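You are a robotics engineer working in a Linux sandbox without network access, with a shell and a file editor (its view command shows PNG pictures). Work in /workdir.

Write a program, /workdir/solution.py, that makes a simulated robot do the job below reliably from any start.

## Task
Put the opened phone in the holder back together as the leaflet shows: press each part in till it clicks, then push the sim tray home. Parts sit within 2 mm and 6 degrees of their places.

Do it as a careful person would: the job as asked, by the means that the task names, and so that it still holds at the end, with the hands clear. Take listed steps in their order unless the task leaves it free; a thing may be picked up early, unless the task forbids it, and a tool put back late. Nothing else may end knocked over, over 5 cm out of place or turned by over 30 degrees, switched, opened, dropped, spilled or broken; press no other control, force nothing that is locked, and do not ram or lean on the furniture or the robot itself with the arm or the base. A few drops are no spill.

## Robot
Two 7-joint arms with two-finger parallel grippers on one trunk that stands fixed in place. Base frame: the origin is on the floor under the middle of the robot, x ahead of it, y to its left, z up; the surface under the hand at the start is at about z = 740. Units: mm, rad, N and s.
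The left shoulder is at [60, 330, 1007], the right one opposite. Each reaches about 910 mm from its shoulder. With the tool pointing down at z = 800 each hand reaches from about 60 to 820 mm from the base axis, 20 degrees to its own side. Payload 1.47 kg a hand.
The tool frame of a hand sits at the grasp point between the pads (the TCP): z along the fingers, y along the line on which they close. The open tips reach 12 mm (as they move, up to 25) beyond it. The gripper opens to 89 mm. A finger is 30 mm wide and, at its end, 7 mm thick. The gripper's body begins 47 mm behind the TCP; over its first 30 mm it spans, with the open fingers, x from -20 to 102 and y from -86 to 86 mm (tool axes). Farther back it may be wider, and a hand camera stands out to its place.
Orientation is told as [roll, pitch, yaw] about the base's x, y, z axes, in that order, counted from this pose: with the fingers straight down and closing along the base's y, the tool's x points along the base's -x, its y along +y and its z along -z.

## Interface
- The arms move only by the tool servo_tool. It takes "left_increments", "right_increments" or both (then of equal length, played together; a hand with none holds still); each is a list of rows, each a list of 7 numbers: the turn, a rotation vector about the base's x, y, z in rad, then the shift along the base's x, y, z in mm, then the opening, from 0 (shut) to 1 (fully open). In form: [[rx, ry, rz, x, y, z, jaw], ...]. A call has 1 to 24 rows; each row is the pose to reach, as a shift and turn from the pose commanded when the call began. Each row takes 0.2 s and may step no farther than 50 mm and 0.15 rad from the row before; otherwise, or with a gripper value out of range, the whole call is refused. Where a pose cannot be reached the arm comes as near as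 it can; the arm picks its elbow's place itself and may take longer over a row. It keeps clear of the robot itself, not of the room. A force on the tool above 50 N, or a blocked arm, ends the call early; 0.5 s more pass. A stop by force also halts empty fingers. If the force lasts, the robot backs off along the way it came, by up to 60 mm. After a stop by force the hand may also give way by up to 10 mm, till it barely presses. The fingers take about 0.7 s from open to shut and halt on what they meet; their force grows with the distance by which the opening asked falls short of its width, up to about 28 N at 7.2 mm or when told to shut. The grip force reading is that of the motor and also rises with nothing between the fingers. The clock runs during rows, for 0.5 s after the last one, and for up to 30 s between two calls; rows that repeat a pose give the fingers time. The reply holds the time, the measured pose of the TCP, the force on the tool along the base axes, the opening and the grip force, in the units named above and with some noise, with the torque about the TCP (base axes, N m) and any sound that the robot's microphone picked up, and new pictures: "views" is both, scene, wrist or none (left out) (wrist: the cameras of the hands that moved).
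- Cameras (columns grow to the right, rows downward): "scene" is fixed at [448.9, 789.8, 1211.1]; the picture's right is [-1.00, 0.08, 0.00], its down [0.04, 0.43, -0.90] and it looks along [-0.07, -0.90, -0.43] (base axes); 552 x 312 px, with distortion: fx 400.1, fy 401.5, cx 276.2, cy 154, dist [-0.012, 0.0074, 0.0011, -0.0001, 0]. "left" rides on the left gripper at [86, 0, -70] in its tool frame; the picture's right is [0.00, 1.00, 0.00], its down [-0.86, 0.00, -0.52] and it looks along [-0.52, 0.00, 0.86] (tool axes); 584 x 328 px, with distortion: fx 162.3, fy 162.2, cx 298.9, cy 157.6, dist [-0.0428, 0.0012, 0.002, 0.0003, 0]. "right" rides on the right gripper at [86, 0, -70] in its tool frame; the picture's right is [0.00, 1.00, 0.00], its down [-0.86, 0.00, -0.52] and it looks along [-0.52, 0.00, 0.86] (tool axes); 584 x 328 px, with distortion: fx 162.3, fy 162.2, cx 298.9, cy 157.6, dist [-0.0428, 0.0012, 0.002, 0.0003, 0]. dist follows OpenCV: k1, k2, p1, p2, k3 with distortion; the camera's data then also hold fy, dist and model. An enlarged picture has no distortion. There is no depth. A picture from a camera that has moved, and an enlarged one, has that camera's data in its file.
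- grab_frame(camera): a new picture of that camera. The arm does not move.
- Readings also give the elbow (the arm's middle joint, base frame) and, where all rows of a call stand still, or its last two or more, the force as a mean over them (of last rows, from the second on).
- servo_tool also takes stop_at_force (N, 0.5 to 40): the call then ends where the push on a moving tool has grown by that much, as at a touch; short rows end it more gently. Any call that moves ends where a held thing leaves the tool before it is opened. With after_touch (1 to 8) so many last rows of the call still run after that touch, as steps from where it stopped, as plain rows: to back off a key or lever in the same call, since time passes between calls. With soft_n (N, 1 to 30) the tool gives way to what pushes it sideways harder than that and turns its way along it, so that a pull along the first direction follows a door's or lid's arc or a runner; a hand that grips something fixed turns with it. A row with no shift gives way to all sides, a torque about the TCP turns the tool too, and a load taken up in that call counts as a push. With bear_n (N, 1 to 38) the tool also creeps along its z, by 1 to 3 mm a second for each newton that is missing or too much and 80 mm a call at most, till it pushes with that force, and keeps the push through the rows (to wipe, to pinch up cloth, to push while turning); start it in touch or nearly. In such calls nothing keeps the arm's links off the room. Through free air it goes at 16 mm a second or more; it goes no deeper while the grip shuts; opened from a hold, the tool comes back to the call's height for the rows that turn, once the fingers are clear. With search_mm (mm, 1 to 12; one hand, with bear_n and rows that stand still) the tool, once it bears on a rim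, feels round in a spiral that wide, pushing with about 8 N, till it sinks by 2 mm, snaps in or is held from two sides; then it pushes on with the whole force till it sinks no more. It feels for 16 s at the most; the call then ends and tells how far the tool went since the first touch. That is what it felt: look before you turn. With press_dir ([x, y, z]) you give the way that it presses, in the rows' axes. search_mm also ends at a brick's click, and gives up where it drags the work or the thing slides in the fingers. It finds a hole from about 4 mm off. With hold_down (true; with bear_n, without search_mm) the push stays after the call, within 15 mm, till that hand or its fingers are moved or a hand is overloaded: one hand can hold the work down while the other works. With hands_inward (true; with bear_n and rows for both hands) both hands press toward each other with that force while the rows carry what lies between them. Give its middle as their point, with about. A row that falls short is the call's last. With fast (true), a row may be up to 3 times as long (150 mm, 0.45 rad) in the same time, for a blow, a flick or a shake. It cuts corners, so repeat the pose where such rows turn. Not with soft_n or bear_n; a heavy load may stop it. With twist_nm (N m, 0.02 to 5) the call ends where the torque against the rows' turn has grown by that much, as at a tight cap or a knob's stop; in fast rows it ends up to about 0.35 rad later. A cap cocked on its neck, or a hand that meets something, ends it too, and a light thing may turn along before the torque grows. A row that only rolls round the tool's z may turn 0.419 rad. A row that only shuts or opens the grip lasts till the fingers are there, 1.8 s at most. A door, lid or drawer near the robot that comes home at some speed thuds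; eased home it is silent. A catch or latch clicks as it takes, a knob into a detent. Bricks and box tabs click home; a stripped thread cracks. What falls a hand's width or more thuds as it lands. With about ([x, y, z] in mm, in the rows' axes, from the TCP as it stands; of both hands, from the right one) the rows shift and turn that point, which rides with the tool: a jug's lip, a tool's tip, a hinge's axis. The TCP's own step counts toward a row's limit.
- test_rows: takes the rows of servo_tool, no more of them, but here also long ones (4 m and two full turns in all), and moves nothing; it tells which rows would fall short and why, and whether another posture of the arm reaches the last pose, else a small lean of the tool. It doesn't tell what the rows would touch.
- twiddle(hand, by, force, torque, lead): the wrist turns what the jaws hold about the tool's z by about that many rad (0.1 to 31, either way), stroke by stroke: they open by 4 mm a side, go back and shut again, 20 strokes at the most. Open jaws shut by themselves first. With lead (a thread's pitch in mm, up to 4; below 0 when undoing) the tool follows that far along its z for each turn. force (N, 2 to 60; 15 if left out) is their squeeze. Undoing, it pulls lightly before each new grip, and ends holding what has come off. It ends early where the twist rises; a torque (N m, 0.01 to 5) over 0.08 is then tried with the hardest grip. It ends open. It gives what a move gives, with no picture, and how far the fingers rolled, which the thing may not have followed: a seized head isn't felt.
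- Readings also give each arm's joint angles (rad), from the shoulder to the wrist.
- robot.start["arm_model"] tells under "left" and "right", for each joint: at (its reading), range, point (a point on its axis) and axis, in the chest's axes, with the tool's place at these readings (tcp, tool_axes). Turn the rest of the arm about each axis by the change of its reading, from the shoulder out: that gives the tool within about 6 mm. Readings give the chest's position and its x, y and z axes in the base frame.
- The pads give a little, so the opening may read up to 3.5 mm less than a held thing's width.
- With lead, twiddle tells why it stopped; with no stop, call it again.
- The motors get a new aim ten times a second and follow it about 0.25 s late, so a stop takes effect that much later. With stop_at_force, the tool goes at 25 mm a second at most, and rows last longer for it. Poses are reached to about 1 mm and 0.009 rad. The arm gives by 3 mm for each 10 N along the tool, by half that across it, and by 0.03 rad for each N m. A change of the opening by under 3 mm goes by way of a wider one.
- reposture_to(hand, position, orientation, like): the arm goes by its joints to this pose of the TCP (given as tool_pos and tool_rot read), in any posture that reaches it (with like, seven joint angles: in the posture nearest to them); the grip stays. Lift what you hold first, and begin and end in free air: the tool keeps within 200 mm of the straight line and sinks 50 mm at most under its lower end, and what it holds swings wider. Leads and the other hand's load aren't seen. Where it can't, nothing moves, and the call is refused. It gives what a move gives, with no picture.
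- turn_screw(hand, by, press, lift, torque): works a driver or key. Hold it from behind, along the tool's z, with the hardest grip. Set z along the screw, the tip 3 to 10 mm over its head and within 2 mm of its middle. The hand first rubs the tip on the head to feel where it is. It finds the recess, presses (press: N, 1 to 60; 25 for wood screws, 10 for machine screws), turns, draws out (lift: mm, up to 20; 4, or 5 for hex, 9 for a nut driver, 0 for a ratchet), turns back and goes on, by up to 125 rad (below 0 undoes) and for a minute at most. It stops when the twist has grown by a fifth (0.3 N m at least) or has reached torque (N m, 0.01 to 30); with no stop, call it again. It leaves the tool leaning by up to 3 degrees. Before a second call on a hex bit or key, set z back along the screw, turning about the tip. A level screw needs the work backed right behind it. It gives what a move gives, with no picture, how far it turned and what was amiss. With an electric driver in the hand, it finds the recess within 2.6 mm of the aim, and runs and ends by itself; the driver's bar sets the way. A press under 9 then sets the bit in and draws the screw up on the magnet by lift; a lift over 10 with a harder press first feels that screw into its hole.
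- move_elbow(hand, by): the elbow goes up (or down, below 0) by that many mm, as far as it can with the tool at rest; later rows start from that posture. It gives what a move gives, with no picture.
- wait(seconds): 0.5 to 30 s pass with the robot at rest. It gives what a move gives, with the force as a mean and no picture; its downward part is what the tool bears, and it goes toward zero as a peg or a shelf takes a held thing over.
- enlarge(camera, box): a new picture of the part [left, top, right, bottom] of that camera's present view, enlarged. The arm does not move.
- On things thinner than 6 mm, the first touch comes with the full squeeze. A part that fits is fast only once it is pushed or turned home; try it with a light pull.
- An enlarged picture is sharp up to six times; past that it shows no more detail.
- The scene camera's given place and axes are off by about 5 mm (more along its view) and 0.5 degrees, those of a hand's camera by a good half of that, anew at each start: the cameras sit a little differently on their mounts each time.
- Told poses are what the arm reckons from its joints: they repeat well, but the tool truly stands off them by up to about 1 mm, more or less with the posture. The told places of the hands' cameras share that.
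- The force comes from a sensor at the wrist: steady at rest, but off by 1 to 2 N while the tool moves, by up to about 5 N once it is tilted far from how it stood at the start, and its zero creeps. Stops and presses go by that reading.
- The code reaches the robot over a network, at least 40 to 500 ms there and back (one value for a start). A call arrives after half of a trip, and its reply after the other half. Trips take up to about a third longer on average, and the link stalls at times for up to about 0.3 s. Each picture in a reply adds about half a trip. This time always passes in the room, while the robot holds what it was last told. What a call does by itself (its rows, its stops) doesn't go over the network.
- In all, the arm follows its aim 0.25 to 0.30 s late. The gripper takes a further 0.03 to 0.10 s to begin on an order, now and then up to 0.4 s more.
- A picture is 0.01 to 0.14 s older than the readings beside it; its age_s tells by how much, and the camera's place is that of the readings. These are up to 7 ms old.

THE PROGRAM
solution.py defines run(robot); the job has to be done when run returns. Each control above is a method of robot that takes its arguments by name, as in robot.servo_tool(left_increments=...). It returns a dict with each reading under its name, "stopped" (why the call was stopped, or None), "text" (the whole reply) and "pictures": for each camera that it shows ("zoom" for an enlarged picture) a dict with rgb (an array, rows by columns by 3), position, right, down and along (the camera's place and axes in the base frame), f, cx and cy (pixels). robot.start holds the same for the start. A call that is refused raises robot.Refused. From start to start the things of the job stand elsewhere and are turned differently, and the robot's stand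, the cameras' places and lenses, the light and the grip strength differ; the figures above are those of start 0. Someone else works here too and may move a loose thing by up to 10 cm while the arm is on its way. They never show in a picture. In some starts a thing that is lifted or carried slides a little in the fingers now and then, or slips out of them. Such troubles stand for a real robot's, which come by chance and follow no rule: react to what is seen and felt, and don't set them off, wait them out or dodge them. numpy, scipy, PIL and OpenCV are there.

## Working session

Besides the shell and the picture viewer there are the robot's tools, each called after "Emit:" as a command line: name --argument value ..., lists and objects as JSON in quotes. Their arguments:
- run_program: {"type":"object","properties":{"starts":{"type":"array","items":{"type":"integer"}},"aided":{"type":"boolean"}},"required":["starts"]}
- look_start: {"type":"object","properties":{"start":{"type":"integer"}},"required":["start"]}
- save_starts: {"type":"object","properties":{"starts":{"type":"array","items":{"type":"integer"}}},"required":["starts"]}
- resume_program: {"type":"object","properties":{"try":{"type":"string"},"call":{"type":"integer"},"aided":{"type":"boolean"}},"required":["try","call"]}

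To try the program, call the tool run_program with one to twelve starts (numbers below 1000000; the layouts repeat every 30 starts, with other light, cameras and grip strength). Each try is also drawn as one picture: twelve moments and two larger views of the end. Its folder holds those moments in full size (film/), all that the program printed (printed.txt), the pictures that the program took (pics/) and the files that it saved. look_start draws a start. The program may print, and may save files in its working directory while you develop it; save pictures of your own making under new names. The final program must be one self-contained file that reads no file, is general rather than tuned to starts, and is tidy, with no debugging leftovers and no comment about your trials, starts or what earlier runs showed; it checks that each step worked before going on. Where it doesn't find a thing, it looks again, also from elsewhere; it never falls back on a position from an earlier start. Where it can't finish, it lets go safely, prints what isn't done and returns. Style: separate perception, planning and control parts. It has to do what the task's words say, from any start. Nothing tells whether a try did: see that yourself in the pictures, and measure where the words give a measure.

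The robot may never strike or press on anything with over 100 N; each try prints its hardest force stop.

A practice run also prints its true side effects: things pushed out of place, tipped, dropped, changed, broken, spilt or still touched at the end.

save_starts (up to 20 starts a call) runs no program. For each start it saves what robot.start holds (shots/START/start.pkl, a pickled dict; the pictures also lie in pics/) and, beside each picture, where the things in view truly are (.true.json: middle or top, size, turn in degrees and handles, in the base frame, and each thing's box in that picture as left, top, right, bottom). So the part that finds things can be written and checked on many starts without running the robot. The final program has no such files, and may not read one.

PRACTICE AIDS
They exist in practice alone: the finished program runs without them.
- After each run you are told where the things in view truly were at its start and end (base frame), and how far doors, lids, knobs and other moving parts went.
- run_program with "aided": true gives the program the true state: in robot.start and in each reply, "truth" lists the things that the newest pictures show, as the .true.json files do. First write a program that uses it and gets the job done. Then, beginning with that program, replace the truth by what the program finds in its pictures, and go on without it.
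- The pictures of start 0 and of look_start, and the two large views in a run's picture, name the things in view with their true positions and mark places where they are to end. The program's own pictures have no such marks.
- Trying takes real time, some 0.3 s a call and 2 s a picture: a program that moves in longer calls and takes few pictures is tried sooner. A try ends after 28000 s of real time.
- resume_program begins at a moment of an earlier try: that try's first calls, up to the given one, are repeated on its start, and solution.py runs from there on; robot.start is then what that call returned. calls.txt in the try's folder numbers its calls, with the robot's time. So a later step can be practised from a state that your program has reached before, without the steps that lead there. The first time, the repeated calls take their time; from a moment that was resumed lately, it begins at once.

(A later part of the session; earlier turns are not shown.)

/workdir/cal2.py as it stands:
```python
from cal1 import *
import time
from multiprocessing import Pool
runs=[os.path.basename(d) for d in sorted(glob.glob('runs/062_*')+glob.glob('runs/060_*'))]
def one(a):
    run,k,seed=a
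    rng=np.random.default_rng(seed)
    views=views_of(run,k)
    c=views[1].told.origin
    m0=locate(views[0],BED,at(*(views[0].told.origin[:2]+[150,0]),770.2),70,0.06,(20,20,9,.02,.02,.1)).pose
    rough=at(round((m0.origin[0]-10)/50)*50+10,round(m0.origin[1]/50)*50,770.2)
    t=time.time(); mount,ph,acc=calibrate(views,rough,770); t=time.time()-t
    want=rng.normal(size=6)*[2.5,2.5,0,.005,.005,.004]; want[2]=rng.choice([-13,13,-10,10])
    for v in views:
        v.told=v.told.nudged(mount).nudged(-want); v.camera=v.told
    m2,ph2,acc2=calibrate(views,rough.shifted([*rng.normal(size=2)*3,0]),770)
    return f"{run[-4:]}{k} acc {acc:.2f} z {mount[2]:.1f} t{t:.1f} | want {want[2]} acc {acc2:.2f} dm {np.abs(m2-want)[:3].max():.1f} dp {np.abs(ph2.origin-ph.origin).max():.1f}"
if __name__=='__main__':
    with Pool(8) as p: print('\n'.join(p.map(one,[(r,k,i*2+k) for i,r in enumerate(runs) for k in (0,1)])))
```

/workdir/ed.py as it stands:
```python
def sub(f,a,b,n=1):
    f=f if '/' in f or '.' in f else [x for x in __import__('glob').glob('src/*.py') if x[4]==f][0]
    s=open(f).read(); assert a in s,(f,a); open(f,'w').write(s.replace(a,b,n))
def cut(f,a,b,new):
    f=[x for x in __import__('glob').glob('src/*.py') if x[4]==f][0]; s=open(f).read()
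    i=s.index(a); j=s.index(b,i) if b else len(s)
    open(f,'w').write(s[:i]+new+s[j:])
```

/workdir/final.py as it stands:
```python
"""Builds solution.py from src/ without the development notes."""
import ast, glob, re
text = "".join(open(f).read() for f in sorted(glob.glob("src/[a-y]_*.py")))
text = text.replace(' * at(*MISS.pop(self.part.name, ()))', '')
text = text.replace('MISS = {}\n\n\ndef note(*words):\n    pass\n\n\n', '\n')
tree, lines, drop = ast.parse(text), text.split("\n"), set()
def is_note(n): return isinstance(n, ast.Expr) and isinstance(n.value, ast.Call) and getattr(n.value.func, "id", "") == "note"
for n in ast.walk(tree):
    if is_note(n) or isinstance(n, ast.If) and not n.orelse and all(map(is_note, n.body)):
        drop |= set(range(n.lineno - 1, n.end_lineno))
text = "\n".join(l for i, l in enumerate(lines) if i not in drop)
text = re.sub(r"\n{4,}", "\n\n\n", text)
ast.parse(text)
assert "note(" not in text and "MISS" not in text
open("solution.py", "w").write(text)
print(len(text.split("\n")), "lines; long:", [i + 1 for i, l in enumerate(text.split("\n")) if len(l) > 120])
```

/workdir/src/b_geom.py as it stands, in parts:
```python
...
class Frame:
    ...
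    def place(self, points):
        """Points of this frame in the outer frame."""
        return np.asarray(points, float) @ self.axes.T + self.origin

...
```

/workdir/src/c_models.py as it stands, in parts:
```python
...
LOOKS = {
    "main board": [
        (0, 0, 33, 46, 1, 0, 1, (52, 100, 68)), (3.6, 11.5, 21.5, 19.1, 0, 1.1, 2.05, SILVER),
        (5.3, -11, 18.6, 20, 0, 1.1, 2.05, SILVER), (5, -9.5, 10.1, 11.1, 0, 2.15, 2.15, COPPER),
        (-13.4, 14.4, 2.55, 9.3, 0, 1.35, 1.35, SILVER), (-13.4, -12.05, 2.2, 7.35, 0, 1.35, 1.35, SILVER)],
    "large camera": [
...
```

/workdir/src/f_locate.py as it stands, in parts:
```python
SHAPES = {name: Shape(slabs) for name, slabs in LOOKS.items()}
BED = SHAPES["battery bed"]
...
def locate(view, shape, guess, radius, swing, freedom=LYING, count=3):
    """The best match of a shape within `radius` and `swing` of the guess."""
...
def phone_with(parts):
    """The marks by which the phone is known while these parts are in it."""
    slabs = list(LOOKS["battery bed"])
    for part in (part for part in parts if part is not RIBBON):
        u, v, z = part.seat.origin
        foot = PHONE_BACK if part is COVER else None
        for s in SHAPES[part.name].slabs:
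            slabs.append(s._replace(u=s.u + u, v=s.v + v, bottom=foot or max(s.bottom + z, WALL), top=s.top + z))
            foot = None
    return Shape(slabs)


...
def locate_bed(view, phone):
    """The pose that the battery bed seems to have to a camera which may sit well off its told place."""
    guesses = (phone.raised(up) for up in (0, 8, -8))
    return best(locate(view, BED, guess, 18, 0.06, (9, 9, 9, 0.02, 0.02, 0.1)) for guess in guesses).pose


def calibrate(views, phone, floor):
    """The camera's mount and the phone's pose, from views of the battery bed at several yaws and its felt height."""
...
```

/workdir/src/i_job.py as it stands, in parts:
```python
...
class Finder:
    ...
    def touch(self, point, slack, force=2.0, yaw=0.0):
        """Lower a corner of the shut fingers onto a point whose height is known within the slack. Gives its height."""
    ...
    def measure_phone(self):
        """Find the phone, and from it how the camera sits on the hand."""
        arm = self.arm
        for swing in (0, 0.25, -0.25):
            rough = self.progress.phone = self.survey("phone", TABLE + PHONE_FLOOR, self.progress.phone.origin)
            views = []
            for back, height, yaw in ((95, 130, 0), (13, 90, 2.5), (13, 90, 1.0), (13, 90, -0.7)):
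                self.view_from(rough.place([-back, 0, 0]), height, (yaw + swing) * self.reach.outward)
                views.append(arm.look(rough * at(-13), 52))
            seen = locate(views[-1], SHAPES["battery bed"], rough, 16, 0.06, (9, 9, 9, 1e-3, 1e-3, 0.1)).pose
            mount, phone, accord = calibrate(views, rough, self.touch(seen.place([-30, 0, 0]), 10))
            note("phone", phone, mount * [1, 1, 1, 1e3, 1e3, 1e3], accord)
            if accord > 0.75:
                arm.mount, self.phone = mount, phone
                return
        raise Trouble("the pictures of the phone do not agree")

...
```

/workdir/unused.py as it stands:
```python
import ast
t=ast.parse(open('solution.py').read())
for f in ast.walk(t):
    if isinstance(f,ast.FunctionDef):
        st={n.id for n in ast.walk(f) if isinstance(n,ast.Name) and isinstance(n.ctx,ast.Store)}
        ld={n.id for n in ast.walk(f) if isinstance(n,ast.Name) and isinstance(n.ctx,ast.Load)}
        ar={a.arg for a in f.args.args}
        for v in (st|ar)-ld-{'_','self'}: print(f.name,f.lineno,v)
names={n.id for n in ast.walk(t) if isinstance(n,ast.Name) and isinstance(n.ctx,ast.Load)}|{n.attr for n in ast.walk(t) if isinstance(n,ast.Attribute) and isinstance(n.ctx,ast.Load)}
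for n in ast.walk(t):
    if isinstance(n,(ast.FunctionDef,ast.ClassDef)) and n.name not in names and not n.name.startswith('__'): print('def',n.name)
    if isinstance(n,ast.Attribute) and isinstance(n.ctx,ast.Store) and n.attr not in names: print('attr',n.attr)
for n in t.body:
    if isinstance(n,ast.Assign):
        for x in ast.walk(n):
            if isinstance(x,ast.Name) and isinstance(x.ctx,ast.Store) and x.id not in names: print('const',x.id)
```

```bash
cd /workdir && python - <<'E'
from ed import *
sub('i','''            seen = locate(views[-1], SHAPES["battery bed"], rough, 16, 0.06, (9, 9, 9, 1e-3, 1e-3, 0.1)).pose
            mount, phone, accord = calibrate(views, rough, self.touch(seen.place([-30, 0, 0]), 10))
''','''            spot = (locate_bed(views[-1], rough).place([-30, 0, 0]) + rough.place([-30, 0, 0])) / 2
            mount, phone, accord = calibrate(views, rough, self.touch(spot, 11))
''')
sub('i','if accord > 0.75:','if accord > 0.9:')
sub('f','slabs = list(LOOKS["battery bed"])','slabs = list(BED.slabs)')
E
cat src/g_plan.py
```

```text
# ---------------------------------------------------------------------------------------------------------------------
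# Planning
# ---------------------------------------------------------------------------------------------------------------------

FINGER = 15.0  # half the width of a finger
OPEN = 88.8    # the widest opening
LEANS = np.radians(np.arange(0, 35, 2))
PRESS_LEAN = 0.35
NEAR = 12.0    # from how far off a part is drawn into its place
GIVE = 0.36    # how far the arm gives for each newton that it presses with
STEEPEST = 1.12  # how far the hand may lean near the ground
PINCH_LEANS = np.radians([48, 38, 0, -30, 56, 63, 10, -10])

# hand:  the hand's pose in the part's frame
# width: the part's width between the pads
# slack: how far short of that pose the fingers may come to rest, when they are to go down till they touch
Grip = namedtuple("Grip", "hand width slack")


class Trouble(Exception):
    """A step that did not work."""


class Slipped(Trouble):
    """A part that has left the fingers. Whatever they still grip is something else."""


class Lost(Trouble):
    """A part that a search did not find."""


class Jammed(Trouble):
    """A step that another attempt would not mend."""


def tip_depth(gap):
    """How far the fingertips reach beyond the TCP."""
    return np.interp(gap, [0, 8.1, 18.1, 35.9, 58.1, 75.8, OPEN], [24.3, 24.9, 25.1, 24.1, 21.3, 16.8, 12.2])


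CORNER = np.array([0.5 - FINGER, 0, -tip_depth(0)])  # the corner of the shut fingertips that feels and presses


def hand_points(gap):
    """Points on the fingers, under the gripper's body and round the wrist."""
    section = [(x, 0) for x in range(-15, 16, 3)] + list(product((-FINGER, 0, FINGER), range(4, 45, 5)))
    fingers = [(x, side * (gap / 2 + share * (6.5 + up / 3.5)), up - tip_depth(gap))
               for x, up in section for side in (-1, 1) for share in (0.1, 0.55, 1)]
    body = list(product(np.linspace(-102, 20, 7), np.linspace(-86, 86, 9), [47]))
    wrist = [(75 * np.cos(angle), 75 * np.sin(angle), 150) for angle in np.arange(12) * np.pi / 6]
    return np.array(fingers + body + wrist)


def box_points(shape, scale=1.0, margin=0.0, count=2):
    """A grid over the underside and the top of the box round a shape."""
    u, v = (np.linspace(-1, 1, count) * (scale * half + margin) for half in shape.half)
    return np.array(list(product(u, v, (shape.heights.min(), shape.heights.max()))))


class Relief:
    """A map, in cells of 1 mm, of how high the things stand that the hands have to keep clear of."""

    SPAN = 600

    def __init__(self, phone, mat, side, fitted, waiting):
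        self.phone, self.corner, self.table = phone, phone.origin[:2] - self.SPAN, phone.origin[2] - PHONE_FLOOR
        self.limit = max(phone.origin[0], mat.origin[0]) + LEAFLET
        self.map = np.full((2 * self.SPAN, 2 * self.SPAN), self.table)
        self.add(phone, HOLDER)
        self.add(mat, SHAPES[f"{side} mat"].slabs)
        for part in PARTS:
            slabs, body = SHAPES[part.name].slabs, SHAPES[part.name].body
            if part in fitted:
                self.add(phone * part.seat, slabs)
            if part.side == side:
                pedestal = body._replace(length=PEDESTAL * body.length, width=PEDESTAL * body.width, corner=0, top=0)
                self.add(mat * part.rest, slabs if part in waiting else [pedestal])
        self.map = cv2.dilate(self.map, np.ones((3, 3)))

    def cells(self, points):
        return tuple(np.clip(np.round(points[:, :2] - self.corner).astype(int), 0, 2 * self.SPAN - 1).T)

    def add(self, frame, slabs):
        size = int(max(np.hypot(abs(s.u) + s.length / 2, abs(s.v) + s.width / 2) for s in slabs)) + 1
        points = np.mgrid[-size:size + 1, -size:size + 1, :1].reshape(3, -1).T + frame.origin
        owner = slab_at(slabs, frame.read(points)[:, :2])
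        cells, tops = self.cells(points[owner >= 0]), np.array([s.top for s in slabs])[owner[owner >= 0]]
        self.map[cells] = np.maximum(self.map[cells], frame.origin[2] + tops)

    def height(self, points):
        return self.map[self.cells(np.atleast_2d(points))]

    def bears(self, points):
        """Whether a thing of these points may rest there: neither in the air nor under the table."""
        return (points[:, 2] - self.height(points)).min() < 8 and points[:, 2].min() > self.table - 8

    def sighted(self, eye, point):
        """Where the line of sight through a point comes down to a thing that lies on the relief."""
        heights = self.phone.origin[2] + np.arange(15, -PHONE_FLOOR, -1)
        line = eye + np.outer((heights - eye[2]) / (point[2] - eye[2]), point - eye)
        return line[np.argmax(heights < self.height(line) + 3)]

    def hides(self, eye, points):
        """The share of the points that something hides from the eye."""
        rays = (eye - points) / (eye - points)[:, 2:]
        return np.any([self.height(points + up * rays) > points[:, 2] + up for up in range(5, 40, 2)], axis=0).mean()

    def clearance(self, hand, gap):
        """How far the hand is above everything; a hand that would stand in the leaflet has none."""
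        points = hand.place(hand_points(gap))
        beyond = points[:, 0] - self.limit - 0.4 * (points[:, 2] - self.phone.origin[2])
        return (points[:, 2] - self.height(points)).min() if beyond.max() < 0 else -np.inf


class Reach:
    """Which poses an arm takes at ease: the elbow up and a little bent, the wrist short of its stops."""

    TWIST = (0.2, 5.3)

    def __init__(self, start, side):
        model = start["arm_model"][side]
        shoulder, elbow, wrist = (np.array(model["point"][i]) for i in (1, 3, 5))
        self.shoulder = np.array(start["chest position"]) + shoulder @ np.array(start["chest axes"])
        self.length = np.linalg.norm(elbow - shoulder) + np.linalg.norm(wrist - elbow) - 12
        self.tool = abs((wrist - model["tcp"]) @ model["tool_axes"][2])
        self.offset = np.sqrt(np.sum((wrist - model["tcp"]) ** 2) - self.tool ** 2)
        self.outward = 1 if side == "left" else -1

    def bearing(self, point):
        return np.arctan2(point[1] - self.shoulder[1], point[0] - self.shoulder[0])

    def twist(self, pose):
        """How far the wrist is turned from its first stop, where the camera is on the shoulder's side."""
        return wrap(self.outward * (pose.yaw - self.bearing(pose.origin)) - 2.8) + 2.8

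    def yaw(self, pose):
        """The pose's yaw, counted within the turn that the wrist allows."""
        return self.bearing(pose.origin) + self.outward * self.twist(pose)

    def facing(self, point, yaw=0.0):
        """A level frame at the point, turned as nearly to the yaw as the wrist allows."""
        twist = np.clip(self.twist(at(*point, yaw)), self.TWIST[0] + 0.1, self.TWIST[1] - 0.1)
        return at(*point, self.bearing(point) + self.outward * twist)

    def allows(self, *poses):
        for pose in poses:
            x, y, z = pose.read(self.shoulder)
            span = np.hypot(z - self.tool, np.hypot(x, y) - self.offset)
            if span > self.length or not self.TWIST[0] < self.twist(pose) < self.TWIST[1]:
                return False
        return True

    def serves(self, pose):
        """Whether the hand can come down to the pose from above."""
        return self.allows(pose, pose.raised(25))

    def cramps(self, pose):
        """Whether the wrist would come close under the shoulder."""
        return np.hypot(*(pose.place([0, 0, self.tool]) - self.shoulder)[:2]) < 270

    def upright(self, point, yaw):
        """An upright pose at a point; nearer to the shoulder if that is out of reach, farther if the arm is cramped."""
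        away = turn(self.bearing(point))[:, 0]
        pose = self.facing(point, yaw).shifted(away * max(450 - (point - self.shoulder) @ away, 0))
        return next(filter(self.allows, (pose.shifted(-back * away) for back in range(0, 400, 5))), pose)

    def lean_to(self, spot, place, least=0.0):
        """The hand pose that brings a spot of the hand to a level frame, leaning outward no more than it must.

        A hand that is to lean by some least angle leans about its closing line alone.
        """
        toward = at(yaw=0 if least else self.bearing(place.origin) - place.yaw)
        for lean in np.maximum(LEANS, least):
            pose = place * toward * at(pitch=-lean) * toward.inverse() * at(*-np.array(spot))
            if self.serves(pose):
                return pose
        raise Trouble("it is out of reach")


def turns_of(part):
    """The turns after which a part looks as before."""
    count = part.symmetry or 8
    return [at(yaw=2 * np.pi * k / count) for k in range(count)]


def offset(part, pose, place):
    """The part's pose in the frame of a place, turned as nearly like it as its symmetry allows."""
    local = place.inverse() * pose
    rest = wrap(local.yaw, 2 * np.pi / part.symmetry) if part.symmetry else 0
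    return local * at(yaw=rest - local.yaw)


def lies_at(part, pose, place, distance, tilt):
    local = offset(part, pose, place)
    return np.hypot(*local.origin[:2]) < distance and abs(local.yaw) < 0.4 and local.tilt < tilt


def lined_up(part, local, tolerance):
    """Whether a part at that pose in its place's frame is fit to be pressed."""
    swing = UNGUIDED.get(part, min(tolerance / SHAPES[part.name].radius, 0.06))
    return np.hypot(*local.origin[:2]) < (1.4 if part is COVER else tolerance) and abs(local.yaw) < swing


def bridges(local):
    """Whether the ribbon, at that pose in its place's frame, stands on its plugs, with its middle off the battery."""
    return abs(local.origin[0]) < 2.8 and abs(local.origin[1]) < NEAR


def fit_to_bed(part, local):
    """Whether a finger may bring the part home from that pose in its place's frame; else it has to be taken up again.

    Under a finger a turned ribbon would click in askew, and the cover would catch on the phone's rim.
    """
    return part not in (RIBBON, COVER) or lined_up(part, local, NEAR) and (part is COVER or bridges(local))


def sits(part, local):
    """Whether a part may stay at that pose in its place's frame. As it clicks it is drawn in, but not turned."""
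    return np.hypot(*local.origin[:2]) < (1.8 if part is COVER else 3) and abs(local.yaw) < 0.095


def grips_of(part):
    """The ways to take a part from its pedestal, the best first. Leaning fingers hold it near their low corner."""
    body = SHAPES[part.name].body
    leans = LEANS[LEANS > 0.5] if part is RIBBON else LEANS
    for half_turn, lean, quarters, sign in product((0, 2), leans, part.grips, (-1, 1)):
        width = body.length if quarters % 2 else body.width
        hold = at(*part.hold, (quarters + half_turn) * QUARTER)
        if part is not TRAY:
            hand = hold * at(pitch=sign * lean) * at(-sign * (FINGER - 3) * (lean > 0))
        elif half_turn == 0 and lean < 0.25:
            hand = (hold * at(-FINGER) * at(pitch=sign * lean) * at(FINGER)).raised(sign * lean * FINGER + lean * 5)
        else:
            continue
        yield Grip(hand * at(z=tip_depth(width)), width, 0)


def plan_grip(reach, part, pose, goal):
    """A grip with which the arm reaches both the part on its pedestal and the pose where it is let go."""
    for grip in grips_of(part):
        if reach.serves(pose * grip.hand) and reach.serves(goal * grip.hand):
            return grip
    raise Trouble("no grip reaches both the part and its place")


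def pinches_of(reach, relief, part, pose):
    """The ways to take a part that lies anyhow, by the low corners of the fingers; the best come first."""
    shape = SHAPES[part.name]
    body = shape.body
    thickness = body.top - body.bottom
    depth = max(thickness + 1, 3.8)
    yaws = np.arange(4) * QUARTER if part.symmetry else np.arange(8) * QUARTER / 2
    astride = abs(relief.phone.read(pose.origin)[1]) < 6
    capping = part is COVER and astride and lies_at(part, pose, relief.phone, 60, 0.15)
    shares = (-0.65, 0.65, 0) if part is RIBBON else (0, 0.35, -0.35, 0.65, -0.65) if part.symmetry else (0,)
    holds = list(product(shares, PINCH_LEANS))
    if part is RIBBON and (pose.tilt > QUARTER or not bridges(offset(part, pose, relief.phone * part.seat))):
        plugs = [(share, lean) for lean in PINCH_LEANS for share in (0.95, -0.95)]  # all that stands off the ground
        holds = plugs if pose.tilt > QUARTER else plugs + holds
    for (share, lean), yaw in product(holds, yaws):
        length, width = abs(turn(yaw)[:2, :2].T @ [body.length, body.width]) if part.symmetry else [body.width] * 2
        middle = (pose.levelled() if capping else pose) * at(body.u, body.v, body.bottom + thickness / 2, yaw)
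        across = middle.axes[:, 1]
        if abs(across[2]) > 0.5 or np.ptp(pose.place(shape.outline) @ across) > min(width + 1, OPEN - 9):
            continue
        ahead = np.cross(across, [0, 0, 1]) / np.hypot(*across[:2])
        axes = np.column_stack([ahead, across, np.cross(ahead, across)])
        level = Frame(middle.place([share * length / 2, 0, 0]), axes)
        corner = at(-np.sign(lean) * FINGER, 0, tip_depth(width))
        hand = level * at(z=thickness / 2 - depth) * at(pitch=lean) * corner
        slack = depth - (min(2.8, thickness - 0.7) if abs(lean) > 0.3 else 2.8)
        if capping:  # the fingers must not take the phone along
            hand = hand.raised(relief.phone.origin[2] + RIM - 0.7 - hand.place(-corner.origin)[2])
        opened, shut = (relief.clearance(hand, width + extra) for extra in (6, 1))
        if reach.serves(hand) and opened > -slack and shut > min(opened, 0) - 0.8:
            yield Grip(pose.inverse() * hand, width, slack)


def plan_pinches(reach, relief, part, pose, place):
    """Pinches, each with the turn of the place that it can bring the part to, or else with None."""
    pinches = list(pinches_of(reach, relief, part, pose))
    goals = [place] if part is TRAY else [place * turned for turned in turns_of(part)]
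    if part.symmetry and lies_at(part, pose, place, 2 * NEAR, 0.6):  # no need to swing it round
        goals = [min(goals, key=lambda goal: abs(wrap(goal.yaw - pose.yaw)))]
    direct = [(grip, goal) for grip in pinches for goal in goals if grip.hand.tilt < STEEPEST
              and reach.serves(goal * grip.hand) and relief.clearance(goal * grip.hand, grip.width + 2) > -7.5]
    return direct or [(grip, None) for grip in sorted(pinches, key=lambda grip: laying(part, grip.hand)[1])]


def laying(part, hand):
    """How a part, with the hand at that pose in its frame, is laid on flat ground.

    Gives the edge on which it comes down, as a frame whose x points away from the part, and how steeply it then stands.
    """
    shape, options = SHAPES[part.name], []
    points = hand.place(hand_points(0))
    for sign in (1, -1):
        across = at(yaw=np.arctan2(-sign * hand.axes[0, 1], sign * hand.axes[1, 1]))
        hinge = across * at(across.read(shape.outline)[:, 0].max())
        for angle in np.radians(np.arange(0, 150, 3)):
            tipped = hinge * at(pitch=angle) * hinge.inverse()
            if (tipped * hand).tilt < STEEPEST and tipped.place(points)[:, 2].min() > (0 if angle > 0.6 else -5):
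                options.append((hinge, angle))
                break
    return min(options, key=lambda option: option[1], default=(at(), np.pi))


def free_places(relief, part, mat, near, yaw):
    """Poses on the mat where the part would lie flat with room round it, the nearest to a point and a yaw first."""
    shape, body = SHAPES[part.name], SHAPES[f"{part.side} mat"].body
    support = np.vstack([box_points(shape, 0.5, count=5), box_points(shape, 0, 8, 3)])
    room = box_points(shape, 1, 9, 15)
    spots = mat.place([(u, v, 0) for u in np.arange(20, body.length, 10) - body.length / 2
                       for v in np.arange(20, body.width, 10) - body.width / 2])
    for step in (0, 1, -1, 2, -2, 3, -3, 4):
        for spot in sorted(spots, key=lambda spot: np.linalg.norm((spot - near)[:2])):
            place = at(*spot[:2], relief.height(spot)[0], yaw + step * QUARTER / 2)
            under, around = (relief.height(place.place(points)) - place.origin[2] for points in (support, room))
            if under.min() > -0.5 and around.max() < 0.5 and place.origin[2] > mat.origin[2] + 2:
                yield place


def ledges(mat, part):
    """Frames at the edges of the pedestals that are empty by that part's turn, with x pointing onto the pedestal."""
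    for owner, quarter in product(PARTS[:PARTS.index(part) + 1], range(4)):
        if owner.side == part.side:
            yield mat * owner.rest * at(yaw=quarter * QUARTER) * at(-PEDESTAL * SHAPES[owner.name].half[quarter % 2])


def plan_laying(reach, relief, mat, part, hand, held, gap):
    """Where to put the held part down: the hand's pose then, and the pose in which the part will come to rest.

    It is laid on the mat, right side up. Where the hand cannot turn it that far, it is stood on its edge, to be
    pinched anew; that takes a ledge, for the fingers to reach down beside. Failing that, it is laid on its back.
    """
    def options():
        if thickness > 2.5 and angle > np.arctan2(2 * np.linalg.norm(hinge.origin), thickness + 1) - 0.1:
            for steep, ledge in product(QUARTER + np.array([0, 0.08, 0.16]), list(ledges(mat, part))):
                yield *(ledge * at(2.5, pitch=pitch) * hinge.inverse() for pitch in (steep, QUARTER)), 0.5
        for place in free_places(relief, part, mat, hand.origin, relief.phone.yaw):
            yield place * hinge * at(pitch=angle) * hinge.inverse(), place, 0.5 if angle > 0.6 else 5
        for place in free_places(relief, part, mat, hand.origin, relief.phone.yaw):
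            yield *[place.raised(thickness) * OVER] * 2, 5

    hinge, angle = laying(part, held.inverse())
    thickness = SHAPES[part.name].body.top - SHAPES[part.name].body.bottom
    for released, place, overlap in options():
        goal = released * held.inverse()
        if goal.tilt < 1.3 and reach.serves(goal) and not reach.cramps(goal):
            again = (laying(part, grip.hand)[1] < 0.8 for grip in pinches_of(reach, relief, part, place))
            if relief.clearance(goal, gap + 8) > -overlap and (abs(place.tilt - QUARTER) > 0.1 or any(again)):
                return goal, place
    raise Trouble("there is no room to lay it down")


def pushing_hands(points, way):
    """Poses of the shut hand to push along a frame's x: a corner just behind some points, level with their top."""
    points = way.read(points)
    for aside, roll, pitch in product((0, 6, -6), (0, 0.3, -0.3), (-PRESS_LEAN, PRESS_LEAN, 0.6)):
        x, _, z = points[abs(points[:, 1] - aside) < 7].T
        if len(x):
            corner = way * at(x.min() - 4, aside, z[x < x.min() + 2].max(), roll=roll) * at(yaw=np.pi * (pitch < 0))
            yield corner * at(pitch=pitch) * at(-np.sign(pitch) * FINGER, 0, tip_depth(0))


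def shoves_along(reach, relief, shape, pose, way):
    """The pushes along a level frame's x, ever longer, for which both the fingers and the part have room."""
    def free(run):
        ahead = inner + run * way.axes[:, 0]
        return np.all(relief.height(ahead) < ahead[:, 2] + step) and ahead[:, 0].max() < relief.limit - 50

    inner, shoves = pose.place(box_points(shape, 1, -2, 15)), []
    step = 1.5 + max((relief.height(inner) - inner[:, 2]).max(), 0)
    runs = list(takewhile(free, range(5, 100, 5)))
    for hand in pushing_hands(pose.place(box_points(shape, count=15)), way):
        overlap, found = min(relief.clearance(hand, 0), 6), []
        for run in runs:
            shift = (run + 4) * way.axes[:, 0]
            overlap = min(overlap, relief.clearance(hand.shifted(shift), 0))
            if overlap < 0.8 or not reach.serves(hand) or not reach.serves(hand.shifted(shift)):
                break
            if run % 15 == 10 or run == runs[-1]:
                found.append((hand.raised(-overlap), shift))
        shoves = max(shoves, found, key=len)
        if len(shoves) >= min(len(runs) // 3, 3) and shoves:
            break
    return shoves


def plan_shoves(reach, relief, part, pose):
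    """The ways to push a part to where it can be pinched, or else toward the robot: the hand's pose and the shift."""
    def merit(shift):
        pinches = len(list(islice(pinches_of(reach, relief, part, pose.shifted(shift)), 4)))
        return 20 * pinches - np.linalg.norm(shift) / 5 if pinches else -shift[0] / 20 - 5

    shape, level = SHAPES[part.name], pose.axes[:, np.argmin(abs(pose.axes[2, :2]))]
    middle, rated = pose.place(box_points(shape)).mean(0), []
    for eighth, yaw in product(range(8), (np.arctan2(level[1], level[0]), relief.phone.yaw)):
        if eighth % 2 == 0 or yaw == relief.phone.yaw:
            shoves = shoves_along(reach, relief, shape, pose, at(*middle, yaw + eighth * QUARTER / 2))
            rated += sorted(((merit(shove[1]), shove) for shove in shoves), key=lambda entry: -entry[0])[:1]
    return [shove for _, shove in sorted(rated, key=lambda entry: -entry[0])]
```

```bash
cd /workdir && python final.py; python unused.py
```

```text
1903 lines; long: []
```

Emit:
run_program --starts '[1024,1025,1026,1027,1028,1029,1030,1031,1032,1033,1034,1035]'

```text
start 1024: the program ran to its end; ended at 955 s after 561 calls; force stops 0; side effects: none; picture: runs/064_start1024/film.png
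truly, at the start (base frame, mm): loaded sim tray middle [528.0, -232.0, 755.0], turned -89.0 degrees; green main board middle [684.0, 164.0, 755.0], turned -89.0 degrees; large silver camera middle [684.0, 94.0, 757.0], turned -89.0 degrees; small gold camera middle [685.0, 39.0, 756.0], turned -89.0 degrees; blue charging board middle [564.0, 163.0, 756.0], turned -89.0 degrees; grey loudspeaker middle [564.0, 93.0, 756.0], turned -89.0 degrees; silver phone battery middle [674.0, -234.0, 756.0], turned -89.0 degrees; orange ribbon link middle [624.0, 144.0, 754.0], turned 1.0 degrees; black board shield middle [586.0, -235.0, 755.0], turned -89.0 degrees; teal back cover middle [618.0, -355.0, 759.0], turned -89.0 degrees; opened teal phone middle [560.0, -100.0, 772.0], turned -90.0 degrees; blue large parts mat middle [617.0, -303.0, 750.0], turned -89.0 degrees; blue small parts mat middle [624.0, 109.0, 747.0], turned -89.0 degrees
truly, at the end (base frame, mm): green main board middle [607.0, -110.0, 773.0], turned -90.0 degrees; large silver camera middle [626.0, -74.0, 773.0], turned -88.0 degrees; small gold camera middle [606.0, -74.0, 773.0], turned -90.0 degrees; blue charging board middle [494.0, -96.0, 772.0], turned -90.0 degrees; grey loudspeaker middle [494.0, -123.0, 772.0], turned -91.0 degrees; orange ribbon link middle [547.0, -95.0, 774.0], turned -90.0 degrees; teal back cover middle [560.0, -100.0, 775.0], turned -90.0 degrees; blue large parts mat middle [617.0, -303.0, 750.0], turned -89.0 degrees; opened teal phone middle [560.0, -100.0, 772.0], turned -90.0 degrees; blue small parts mat middle [624.0, 109.0, 747.0], turned -89.0 degrees; phone leaflet middle [886.0, -173.0, 873.0], turned -86.0 degrees
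The phone is back together.

start 1025: the program ran to its end; ended at 1011 s after 528 calls; force stops 0; side effects: none; picture: runs/064_start1025/film.png
truly, at the start (base frame, mm): loaded sim tray middle [499.0, -191.0, 755.0], turned -111.0 degrees; green main board middle [683.0, 204.0, 755.0], turned -120.0 degrees; large silver camera middle [649.0, 143.0, 757.0], turned -120.0 degrees; small gold camera middle [621.0, 95.0, 756.0], turned -120.0 degrees; black earpiece middle [569.0, 125.0, 756.0], turned -120.0 degrees; blue charging board middle [579.0, 263.0, 756.0], turned -120.0 degrees; grey loudspeaker middle [545.0, 203.0, 756.0], turned -120.0 degrees; silver phone battery middle [634.0, -246.0, 756.0], turned -111.0 degrees; orange ribbon link middle [621.0, 216.0, 754.0], turned -30.0 degrees; black board shield middle [552.0, -215.0, 755.0], turned -111.0 degrees; teal back cover middle [538.0, -338.0, 759.0], turned -111.0 degrees; opened teal phone middle [510.0, -50.0, 772.0], turned -90.0 degrees; blue small parts mat middle [604.0, 186.0, 747.0], turned -120.0 degrees; blue large parts mat middle [556.0, -289.0, 750.0], turned -111.0 degrees
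truly, at the end (base frame, mm): loaded sim tray middle [557.0, -73.0, 771.0], turned -90.0 degrees; green main board middle [557.0, -59.0, 773.0], turned -90.0 degrees; large silver camera middle [576.0, -24.0, 773.0], turned -89.0 degrees; small gold camera middle [556.0, -24.0, 773.0], turned -90.0 degrees; blue charging board middle [444.0, -45.0, 772.0], turned -89.0 degrees; grey loudspeaker middle [444.0, -73.0, 772.0], turned -89.0 degrees; orange ribbon link middle [496.0, -45.0, 774.0], turned -89.0 degrees; teal back cover middle [510.0, -50.0, 775.0], turned -90.0 degrees; blue large parts mat middle [556.0, -289.0, 750.0], turned -111.0 degrees; blue small parts mat middle [604.0, 186.0, 747.0], turned -120.0 degrees; opened teal phone middle [510.0, -50.0, 772.0], turned -90.0 degrees
The phone is back together.

start 1026: the program ran to its end; ended at 944 s after 499 calls; force stops 0; side effects: none; picture: runs/064_start1026/film.png
truly, at the start (base frame, mm): loaded sim tray middle [417.0, -297.0, 755.0], turned -58.0 degrees; green main board middle [640.0, 216.0, 755.0], turned -86.0 degrees; large silver camera middle [645.0, 146.0, 757.0], turned -86.0 degrees; blue charging board middle [520.0, 207.0, 756.0], turned -86.0 degrees; grey loudspeaker middle [526.0, 137.0, 756.0], turned -86.0 degrees; silver phone battery middle [543.0, -224.0, 756.0], turned -58.0 degrees; orange ribbon link middle [582.0, 191.0, 754.0], turned 4.0 degrees; black board shield middle [468.0, -270.0, 755.0], turned -58.0 degrees; teal back cover middle [557.0, -356.0, 759.0], turned -58.0 degrees; blue small parts mat middle [584.0, 156.0, 747.0], turned -86.0 degrees; opened teal phone middle [510.0, -50.0, 772.0], turned -90.0 degrees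; blue large parts mat middle [529.0, -312.0, 750.0], turned -58.0 degrees
truly, at the end (base frame, mm): loaded sim tray middle [558.0, -73.0, 771.0], turned -90.0 degrees; green main board middle [558.0, -60.0, 773.0], turned -90.0 degrees; large silver camera middle [576.0, -24.0, 773.0], turned -90.0 degrees; small gold camera middle [557.0, -24.0, 773.0], turned -90.0 degrees; blue charging board middle [445.0, -45.0, 772.0], turned -91.0 degrees; grey loudspeaker middle [445.0, -73.0, 772.0], turned -89.0 degrees; orange ribbon link middle [497.0, -45.0, 774.0], turned -89.0 degrees; teal back cover middle [510.0, -50.0, 775.0], turned -90.0 degrees; blue large parts mat middle [529.0, -312.0, 750.0], turned -58.0 degrees; blue small parts mat middle [584.0, 156.0, 747.0], turned -86.0 degrees; opened teal phone middle [510.0, -50.0, 772.0], turned -90.0 degrees
The phone is back together.

start 1027: the program ran to its end; ended at 1188 s after 610 calls; force stops 0; side effects: none; picture: runs/064_start1027/film.png
truly, at the start (base frame, mm): loaded sim tray middle [500.0, -274.0, 755.0], turned -94.0 degrees; green main board middle [638.0, 153.0, 755.0], turned -93.0 degrees; large silver camera middle [635.0, 83.0, 757.0], turned -93.0 degrees; small gold camera middle [632.0, 28.0, 756.0], turned -93.0 degrees; black earpiece middle [572.0, 31.0, 756.0], turned -93.0 degrees; blue charging board middle [519.0, 159.0, 756.0], turned -93.0 degrees; grey loudspeaker middle [515.0, 90.0, 756.0], turned -93.0 degrees; silver phone battery middle [645.0, -289.0, 756.0], turned -94.0 degrees; orange ribbon link middle [577.0, 136.0, 754.0], turned -3.0 degrees; black board shield middle [557.0, -282.0, 755.0], turned -94.0 degrees; teal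 back cover middle [579.0, -404.0, 759.0], turned -94.0 degrees; blue small parts mat middle [576.0, 101.0, 747.0], turned -93.0 degrees; opened teal phone middle [610.0, -100.0, 772.0], turned -90.0 degrees; blue large parts mat middle [582.0, -352.0, 750.0], turned -94.0 degrees
truly, at the end (base frame, mm): green main board middle [657.0, -109.0, 773.0], turned -90.0 degrees; large silver camera middle [676.0, -74.0, 773.0], turned -90.0 degrees; small gold camera middle [656.0, -74.0, 773.0], turned -90.0 degrees; blue charging board middle [544.0, -95.0, 772.0], turned -90.0 degrees; grey loudspeaker middle [544.0, -123.0, 772.0], turned -89.0 degrees; orange ribbon link middle [597.0, -95.0, 774.0], turned -90.0 degrees; teal back cover middle [610.0, -100.0, 775.0], turned -90.0 degrees; blue large parts mat middle [582.0, -352.0, 750.0], turned -94.0 degrees; opened teal phone middle [610.0, -100.0, 772.0], turned -90.0 degrees; blue small parts mat middle [576.0, 101.0, 747.0], turned -93.0 degrees
The phone is back together.

start 1028: the program ran to its end; ended at 973 s after 510 calls; force stops 0; side effects: none; picture: runs/064_start1028/film.png
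truly, at the start (base frame, mm): loaded sim tray middle [537.0, -231.0, 755.0], turned -99.0 degrees; green main board middle [634.0, 193.0, 755.0], turned -116.0 degrees; large silver camera middle [604.0, 130.0, 757.0], turned -116.0 degrees; small gold camera middle [580.0, 80.0, 756.0], turned -116.0 degrees; black earpiece middle [526.0, 106.0, 756.0], turned -116.0 degrees; blue charging board middle [526.0, 245.0, 756.0], turned -116.0 degrees; grey loudspeaker middle [496.0, 182.0, 756.0], turned -116.0 degrees; silver phone battery middle [681.0, -259.0, 756.0], turned -99.0 degrees; orange ribbon link middle [571.0, 201.0, 754.0], turned -26.0 degrees; black board shield middle [594.0, -245.0, 755.0], turned -99.0 degrees; teal back cover middle [604.0, -368.0, 759.0], turned -99.0 degrees; blue small parts mat middle [556.0, 169.0, 747.0], turned -116.0 degrees; opened teal phone middle [560.0, -50.0, 772.0], turned -90.0 degrees
truly, at the end (base frame, mm): loaded sim tray middle [608.0, -73.0, 771.0], turned -90.0 degrees; green main board middle [608.0, -60.0, 773.0], turned -90.0 degrees; large silver camera middle [626.0, -24.0, 773.0], turned -92.0 degrees; small gold camera middle [607.0, -24.0, 773.0], turned -91.0 degrees; blue charging board middle [495.0, -45.0, 772.0], turned -91.0 degrees; grey loudspeaker middle [495.0, -73.0, 772.0], turned -90.0 degrees; orange ribbon link middle [547.0, -45.0, 774.0], turned -89.0 degrees; teal back cover middle [560.0, -50.0, 775.0], turned -90.0 degrees; blue large parts mat middle [613.0, -317.0, 750.0], turned -99.0 degrees; blue small parts mat middle [556.0, 169.0, 747.0], turned -116.0 degrees; opened teal phone middle [560.0, -50.0, 772.0], turned -90.0 degrees
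The phone is back together.

start 1029: the program ran to its end; ended at 1113 s after 546 calls; force stops 0; side effects: none; picture: runs/064_start1029/film.png
truly, at the start (base frame, mm): loaded sim tray middle [496.0, -306.0, 755.0], turned -74.0 degrees; green main board middle [642.0, 190.0, 755.0], turned -63.0 degrees; large silver camera middle [673.0, 127.0, 757.0], turned -63.0 degrees; small gold camera middle [698.0, 78.0, 756.0], turned -63.0 degrees; blue charging board middle [535.0, 135.0, 756.0], turned -63.0 degrees; grey loudspeaker middle [567.0, 73.0, 756.0], turned -63.0 degrees; silver phone battery middle [638.0, -271.0, 756.0], turned -74.0 degrees; orange ribbon link middle [597.0, 145.0, 754.0], turned 27.0 degrees; black board shield middle [553.0, -295.0, 755.0], turned -74.0 degrees; teal back cover middle [615.0, -402.0, 759.0], turned -74.0 degrees; opened teal phone middle [560.0, -150.0, 772.0], turned -90.0 degrees; blue small parts mat middle [613.0, 113.0, 747.0], turned -63.0 degrees; blue large parts mat middle [600.0, -352.0, 750.0], turned -74.0 degrees
truly, at the end (base frame, mm): green main board middle [608.0, -160.0, 773.0], turned -90.0 degrees; large silver camera middle [626.0, -124.0, 773.0], turned -89.0 degrees; blue charging board middle [495.0, -145.0, 772.0], turned -91.0 degrees; grey loudspeaker middle [495.0, -173.0, 772.0], turned -91.0 degrees; silver phone battery middle [548.0, -150.0, 772.0], turned -90.0 degrees; orange ribbon link middle [547.0, -145.0, 774.0], turned -90.0 degrees; teal back cover middle [560.0, -150.0, 775.0], turned -90.0 degrees; blue large parts mat middle [600.0, -352.0, 750.0], turned -74.0 degrees; opened teal phone middle [560.0, -150.0, 772.0], turned -90.0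 degrees; blue small parts mat middle [613.0, 113.0, 747.0], turned -63.0 degrees
The phone is back together.

start 1030: the program ran to its end; ended at 1010 s after 554 calls; force stops 0; side effects: none; picture: runs/064_start1030/film.png
truly, at the start (base frame, mm): loaded sim tray middle [494.0, -186.0, 755.0], turned -91.0 degrees; green main board middle [565.0, 208.0, 755.0], turned -80.0 degrees; large silver camera middle [577.0, 139.0, 757.0], turned -80.0 degrees; small gold camera middle [587.0, 85.0, 756.0], turned -80.0 degrees; black earpiece middle [528.0, 75.0, 756.0], turned -80.0 degrees; blue charging board middle [447.0, 188.0, 756.0], turned -80.0 degrees; grey loudspeaker middle [459.0, 119.0, 756.0], turned -80.0 degrees; silver phone battery middle [640.0, -192.0, 756.0], turned -91.0 degrees; orange ribbon link middle [510.0, 178.0, 754.0], turned 10.0 degrees; black board shield middle [552.0, -191.0, 755.0], turned -91.0 degrees; teal back cover middle [580.0, -311.0, 759.0], turned -91.0 degrees; opened teal phone middle [560.0, -50.0, 772.0], turned -90.0 degrees; blue large parts mat middle [581.0, -259.0, 750.0], turned -91.0 degrees; blue small parts mat middle [516.0, 144.0, 747.0], turned -80.0 degrees; phone leaflet middle [857.0, -135.0, 873.0], turned -89.0 degrees
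truly, at the end (base frame, mm): loaded sim tray middle [607.0, -73.0, 771.0], turned -90.0 degrees; green main board middle [607.0, -59.0, 773.0], turned -90.0 degrees; large silver camera middle [626.0, -24.0, 773.0], turned -91.0 degrees; small gold camera middle [606.0, -24.0, 773.0], turned -90.0 degrees; blue charging board middle [494.0, -45.0, 772.0], turned -90.0 degrees; grey loudspeaker middle [494.0, -73.0, 772.0], turned -91.0 degrees; orange ribbon link middle [546.0, -45.0, 774.0], turned -90.0 degrees; teal back cover middle [560.0, -49.0, 775.0], turned -90.0 degrees; blue large parts mat middle [581.0, -259.0, 750.0], turned -91.0 degrees; blue small parts mat middle [516.0, 144.0, 747.0], turned -80.0 degrees; opened teal phone middle [560.0, -49.0, 772.0], turned -90.0 degrees; phone leaflet middle [857.0, -135.0, 873.0], turned -89.0 degrees
The phone is back together.

start 1031: the program ran to its end; ended at 962 s after 538 calls; force stops 0; side effects: none; picture: runs/064_start1031/film.png
truly, at the start (base frame, mm): loaded sim tray middle [548.0, -181.0, 755.0], turned -86.0 degrees; green main board middle [679.0, 177.0, 755.0], turned -119.0 degrees; large silver camera middle [645.0, 116.0, 757.0], turned -119.0 degrees; small gold camera middle [619.0, 68.0, 756.0], turned -119.0 degrees; black earpiece middle [566.0, 97.0, 756.0], turned -119.0 degrees; round vibration motor middle [514.0, 126.0, 756.0], turned -119.0 degrees; blue charging board middle [574.0, 236.0, 756.0], turned -119.0 degrees; grey loudspeaker middle [540.0, 175.0, 756.0], turned -119.0 degrees; silver phone battery middle [694.0, -175.0, 756.0], turned -86.0 degrees; orange ribbon link middle [617.0, 189.0, 754.0], turned -29.0 degrees;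 black board shield middle [606.0, -181.0, 755.0], turned -86.0 degrees; teal back cover middle [643.0, -299.0, 759.0], turned -86.0 degrees; opened teal phone middle [560.0, -50.0, 772.0], turned -90.0 degrees; blue large parts mat middle [640.0, -247.0, 750.0], turned -86.0 degrees; blue small parts mat middle [600.0, 159.0, 747.0], turned -119.0 degrees
truly, at the end (base frame, mm): loaded sim tray middle [608.0, -73.0, 771.0], turned -90.0 degrees; green main board middle [607.0, -60.0, 773.0], turned -90.0 degrees; large silver camera middle [626.0, -24.0, 773.0], turned -90.0 degrees; small gold camera middle [606.0, -24.0, 773.0], turned -90.0 degrees; blue charging board middle [494.0, -45.0, 772.0], turned -90.0 degrees; grey loudspeaker middle [494.0, -73.0, 772.0], turned -91.0 degrees; orange ribbon link middle [547.0, -45.0, 774.0], turned -90.0 degrees; teal back cover middle [560.0, -50.0, 775.0], turned -90.0 degrees; blue large parts mat middle [640.0, -247.0, 750.0], turned -86.0 degrees; blue small parts mat middle [600.0, 159.0, 747.0], turned -119.0 degrees; opened teal phone middle [560.0, -50.0, 772.0], turned -90.0 degrees
The phone is back together.

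start 1032: the program ran to its end; ended at 951 s after 548 calls; force stops 0; side effects: none; picture: runs/064_start1032/film.png
truly, at the start (base frame, mm): loaded sim tray middle [592.0, -266.0, 755.0], turned -85.0 degrees; green main board middle [762.0, 177.0, 755.0], turned -112.0 degrees; large silver camera middle [737.0, 112.0, 757.0], turned -112.0 degrees; blue charging board middle [651.0, 222.0, 756.0], turned -112.0 degrees; grey loudspeaker middle [625.0, 156.0, 756.0], turned -112.0 degrees; silver phone battery middle [738.0, -258.0, 756.0], turned -85.0 degrees; orange ribbon link middle [699.0, 181.0, 754.0], turned -22.0 degrees; black board shield middle [651.0, -265.0, 755.0], turned -85.0 degrees; teal back cover middle [690.0, -382.0, 759.0], turned -85.0 degrees; opened teal phone middle [660.0, -100.0, 772.0], turned -90.0 degrees; blue large parts mat middle [686.0, -330.0, 750.0], turned -85.0 degrees
truly, at the end (base frame, mm): green main board middle [708.0, -109.0, 773.0], turned -89.0 degrees; large silver camera middle [726.0, -74.0, 773.0], turned -92.0 degrees; small gold camera middle [707.0, -74.0, 773.0], turned -88.0 degrees; blue charging board middle [595.0, -95.0, 772.0], turned -90.0 degrees; grey loudspeaker middle [595.0, -123.0, 772.0], turned -89.0 degrees; orange ribbon link middle [647.0, -95.0, 774.0], turned -90.0 degrees; teal back cover middle [660.0, -99.0, 775.0], turned -90.0 degrees; blue large parts mat middle [686.0, -330.0, 750.0], turned -85.0 degrees; blue small parts mat middle [686.0, 148.0, 747.0], turned -112.0 degrees; opened teal phone middle [660.0, -99.0, 772.0], turned -90.0 degrees
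The phone is back together.

start 1033: the program ran to its end; ended at 965 s after 532 calls; force stops 0; side effects: none; picture: runs/064_start1033/film.png
truly, at the start (base frame, mm): loaded sim tray middle [587.0, -137.0, 755.0], turned -101.0 degrees; green main board middle [616.0, 330.0, 755.0], turned -73.0 degrees; large silver camera middle [637.0, 263.0, 757.0], turned -73.0 degrees; small gold camera middle [652.0, 210.0, 756.0], turned -73.0 degrees; blue charging board middle [502.0, 295.0, 756.0], turned -73.0 degrees; grey loudspeaker middle [522.0, 228.0, 756.0], turned -73.0 degrees; silver phone battery middle [730.0, -169.0, 756.0], turned -101.0 degrees; orange ribbon link middle [565.0, 293.0, 754.0], turned 17.0 degrees; black board shield middle [644.0, -152.0, 755.0], turned -101.0 degrees; teal back cover middle [649.0, -276.0, 759.0], turned -101.0 degrees; blue small parts mat middle [575.0, 260.0, 747.0], turned -73.0 degrees; opened teal phone middle [610.0, 50.0, 772.0], turned -90.0 degrees; blue large parts mat middle [660.0, -225.0, 750.0], turned -101.0 degrees
truly, at the end (base frame, mm): green main board middle [658.0, 40.0, 773.0], turned -90.0 degrees; large silver camera middle [676.0, 76.0, 773.0], turned -90.0 degrees; small gold camera middle [657.0, 76.0, 773.0], turned -90.0 degrees; blue charging board middle [545.0, 55.0, 772.0], turned -90.0 degrees; grey loudspeaker middle [545.0, 27.0, 772.0], turned -91.0 degrees; orange ribbon link middle [597.0, 55.0, 774.0], turned -89.0 degrees; teal back cover middle [610.0, 50.0, 775.0], turned -90.0 degrees; blue small parts mat middle [575.0, 260.0, 747.0], turned -73.0 degrees; blue large parts mat middle [660.0, -225.0, 750.0], turned -101.0 degrees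; opened teal phone middle [610.0, 50.0, 772.0], turned -90.0 degrees
The phone is back together.

start 1034: the program ran to its end; ended at 1062 s after 523 calls; force stops 0; side effects: none; picture: runs/064_start1034/film.png
truly, at the start (base frame, mm): loaded sim tray middle [461.0, -131.0, 755.0], turned -77.0 degrees; green main board middle [510.0, 351.0, 755.0], turned -60.0 degrees; large silver camera middle [545.0, 291.0, 757.0], turned -60.0 degrees; small gold camera middle [573.0, 243.0, 756.0], turned -60.0 degrees; black earpiece middle [521.0, 213.0, 756.0], turned -60.0 degrees; blue charging board middle [406.0, 291.0, 756.0], turned -60.0 degrees; grey loudspeaker middle [441.0, 230.0, 756.0], turned -60.0 degrees; silver phone battery middle [604.0, -101.0, 756.0], turned -77.0 degrees; orange ribbon link middle [468.0, 304.0, 754.0], turned 30.0 degrees; black board shield middle [518.0, -122.0, 755.0], turned -77.0 degrees; teal back cover middle [576.0, -231.0, 759.0], turned -77.0 degrees; opened teal phone middle [510.0, 50.0, 772.0], turned -90.0 degrees; blue small parts mat middle [486.0, 273.0, 747.0], turned -60.0 degrees; blue large parts mat middle [563.0, -181.0, 750.0], turned -77.0 degrees; phone leaflet middle [874.0, 62.0, 873.0], turned -90.0 degrees
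truly, at the end (base frame, mm): green main board middle [558.0, 40.0, 773.0], turned -90.0 degrees; large silver camera middle [576.0, 76.0, 773.0], turned -90.0 degrees; blue charging board middle [445.0, 55.0, 772.0], turned -89.0 degrees; grey loudspeaker middle [445.0, 27.0, 772.0], turned -91.0 degrees; orange ribbon link middle [497.0, 55.0, 774.0], turned -89.0 degrees; teal back cover middle [510.0, 50.0, 775.0], turned -90.0 degrees; blue small parts mat middle [486.0, 273.0, 747.0], turned -60.0 degrees; blue large parts mat middle [563.0, -181.0, 750.0], turned -77.0 degrees; opened teal phone middle [510.0, 50.0, 772.0], turned -90.0 degrees
The phone is back together.

start 1035: the program ran to its end; ended at 1160 s after 586 calls; force stops 0; side effects: none; picture: runs/064_start1035/film.png
truly, at the start (base frame, mm): loaded sim tray middle [512.0, -245.0, 755.0], turned -120.0 degrees; green main board middle [563.0, 237.0, 755.0], turned -79.0 degrees; large silver camera middle [576.0, 169.0, 757.0], turned -79.0 degrees; small gold camera middle [587.0, 115.0, 756.0], turned -79.0 degrees; black earpiece middle [528.0, 103.0, 756.0], turned -79.0 degrees; round vibration motor middle [469.0, 91.0, 756.0], turned -79.0 degrees; blue charging board middle [445.0, 214.0, 756.0], turned -79.0 degrees; grey loudspeaker middle [459.0, 145.0, 756.0], turned -79.0 degrees; silver phone battery middle [637.0, -321.0, 756.0], turned -120.0 degrees; orange ribbon link middle [508.0, 206.0, 754.0], turned 11.0 degrees; black board shield middle [561.0, -277.0, 755.0], turned -120.0 degrees; teal back cover middle [527.0, -397.0, 759.0], turned -120.0 degrees; opened teal phone middle [510.0, -100.0, 772.0], turned -90.0 degrees; blue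 small parts mat middle [514.0, 172.0, 747.0], turned -79.0 degrees
truly, at the end (base frame, mm): loaded sim tray middle [558.0, -123.0, 771.0], turned -90.0 degrees; green main board middle [557.0, -110.0, 773.0], turned -90.0 degrees; large silver camera middle [576.0, -74.0, 773.0], turned -91.0 degrees; blue charging board middle [444.0, -95.0, 772.0], turned -90.0 degrees; grey loudspeaker middle [444.0, -123.0, 772.0], turned -90.0 degrees; orange ribbon link middle [497.0, -95.0, 774.0], turned -91.0 degrees; teal back cover middle [510.0, -100.0, 775.0], turned -90.0 degrees; blue large parts mat middle [553.0, -351.0, 750.0], turned -120.0 degrees; blue small parts mat middle [514.0, 172.0, 747.0], turned -79.0 degrees; opened teal phone middle [510.0, -100.0, 772.0], turned -90.0 degrees
The phone is back together.
```

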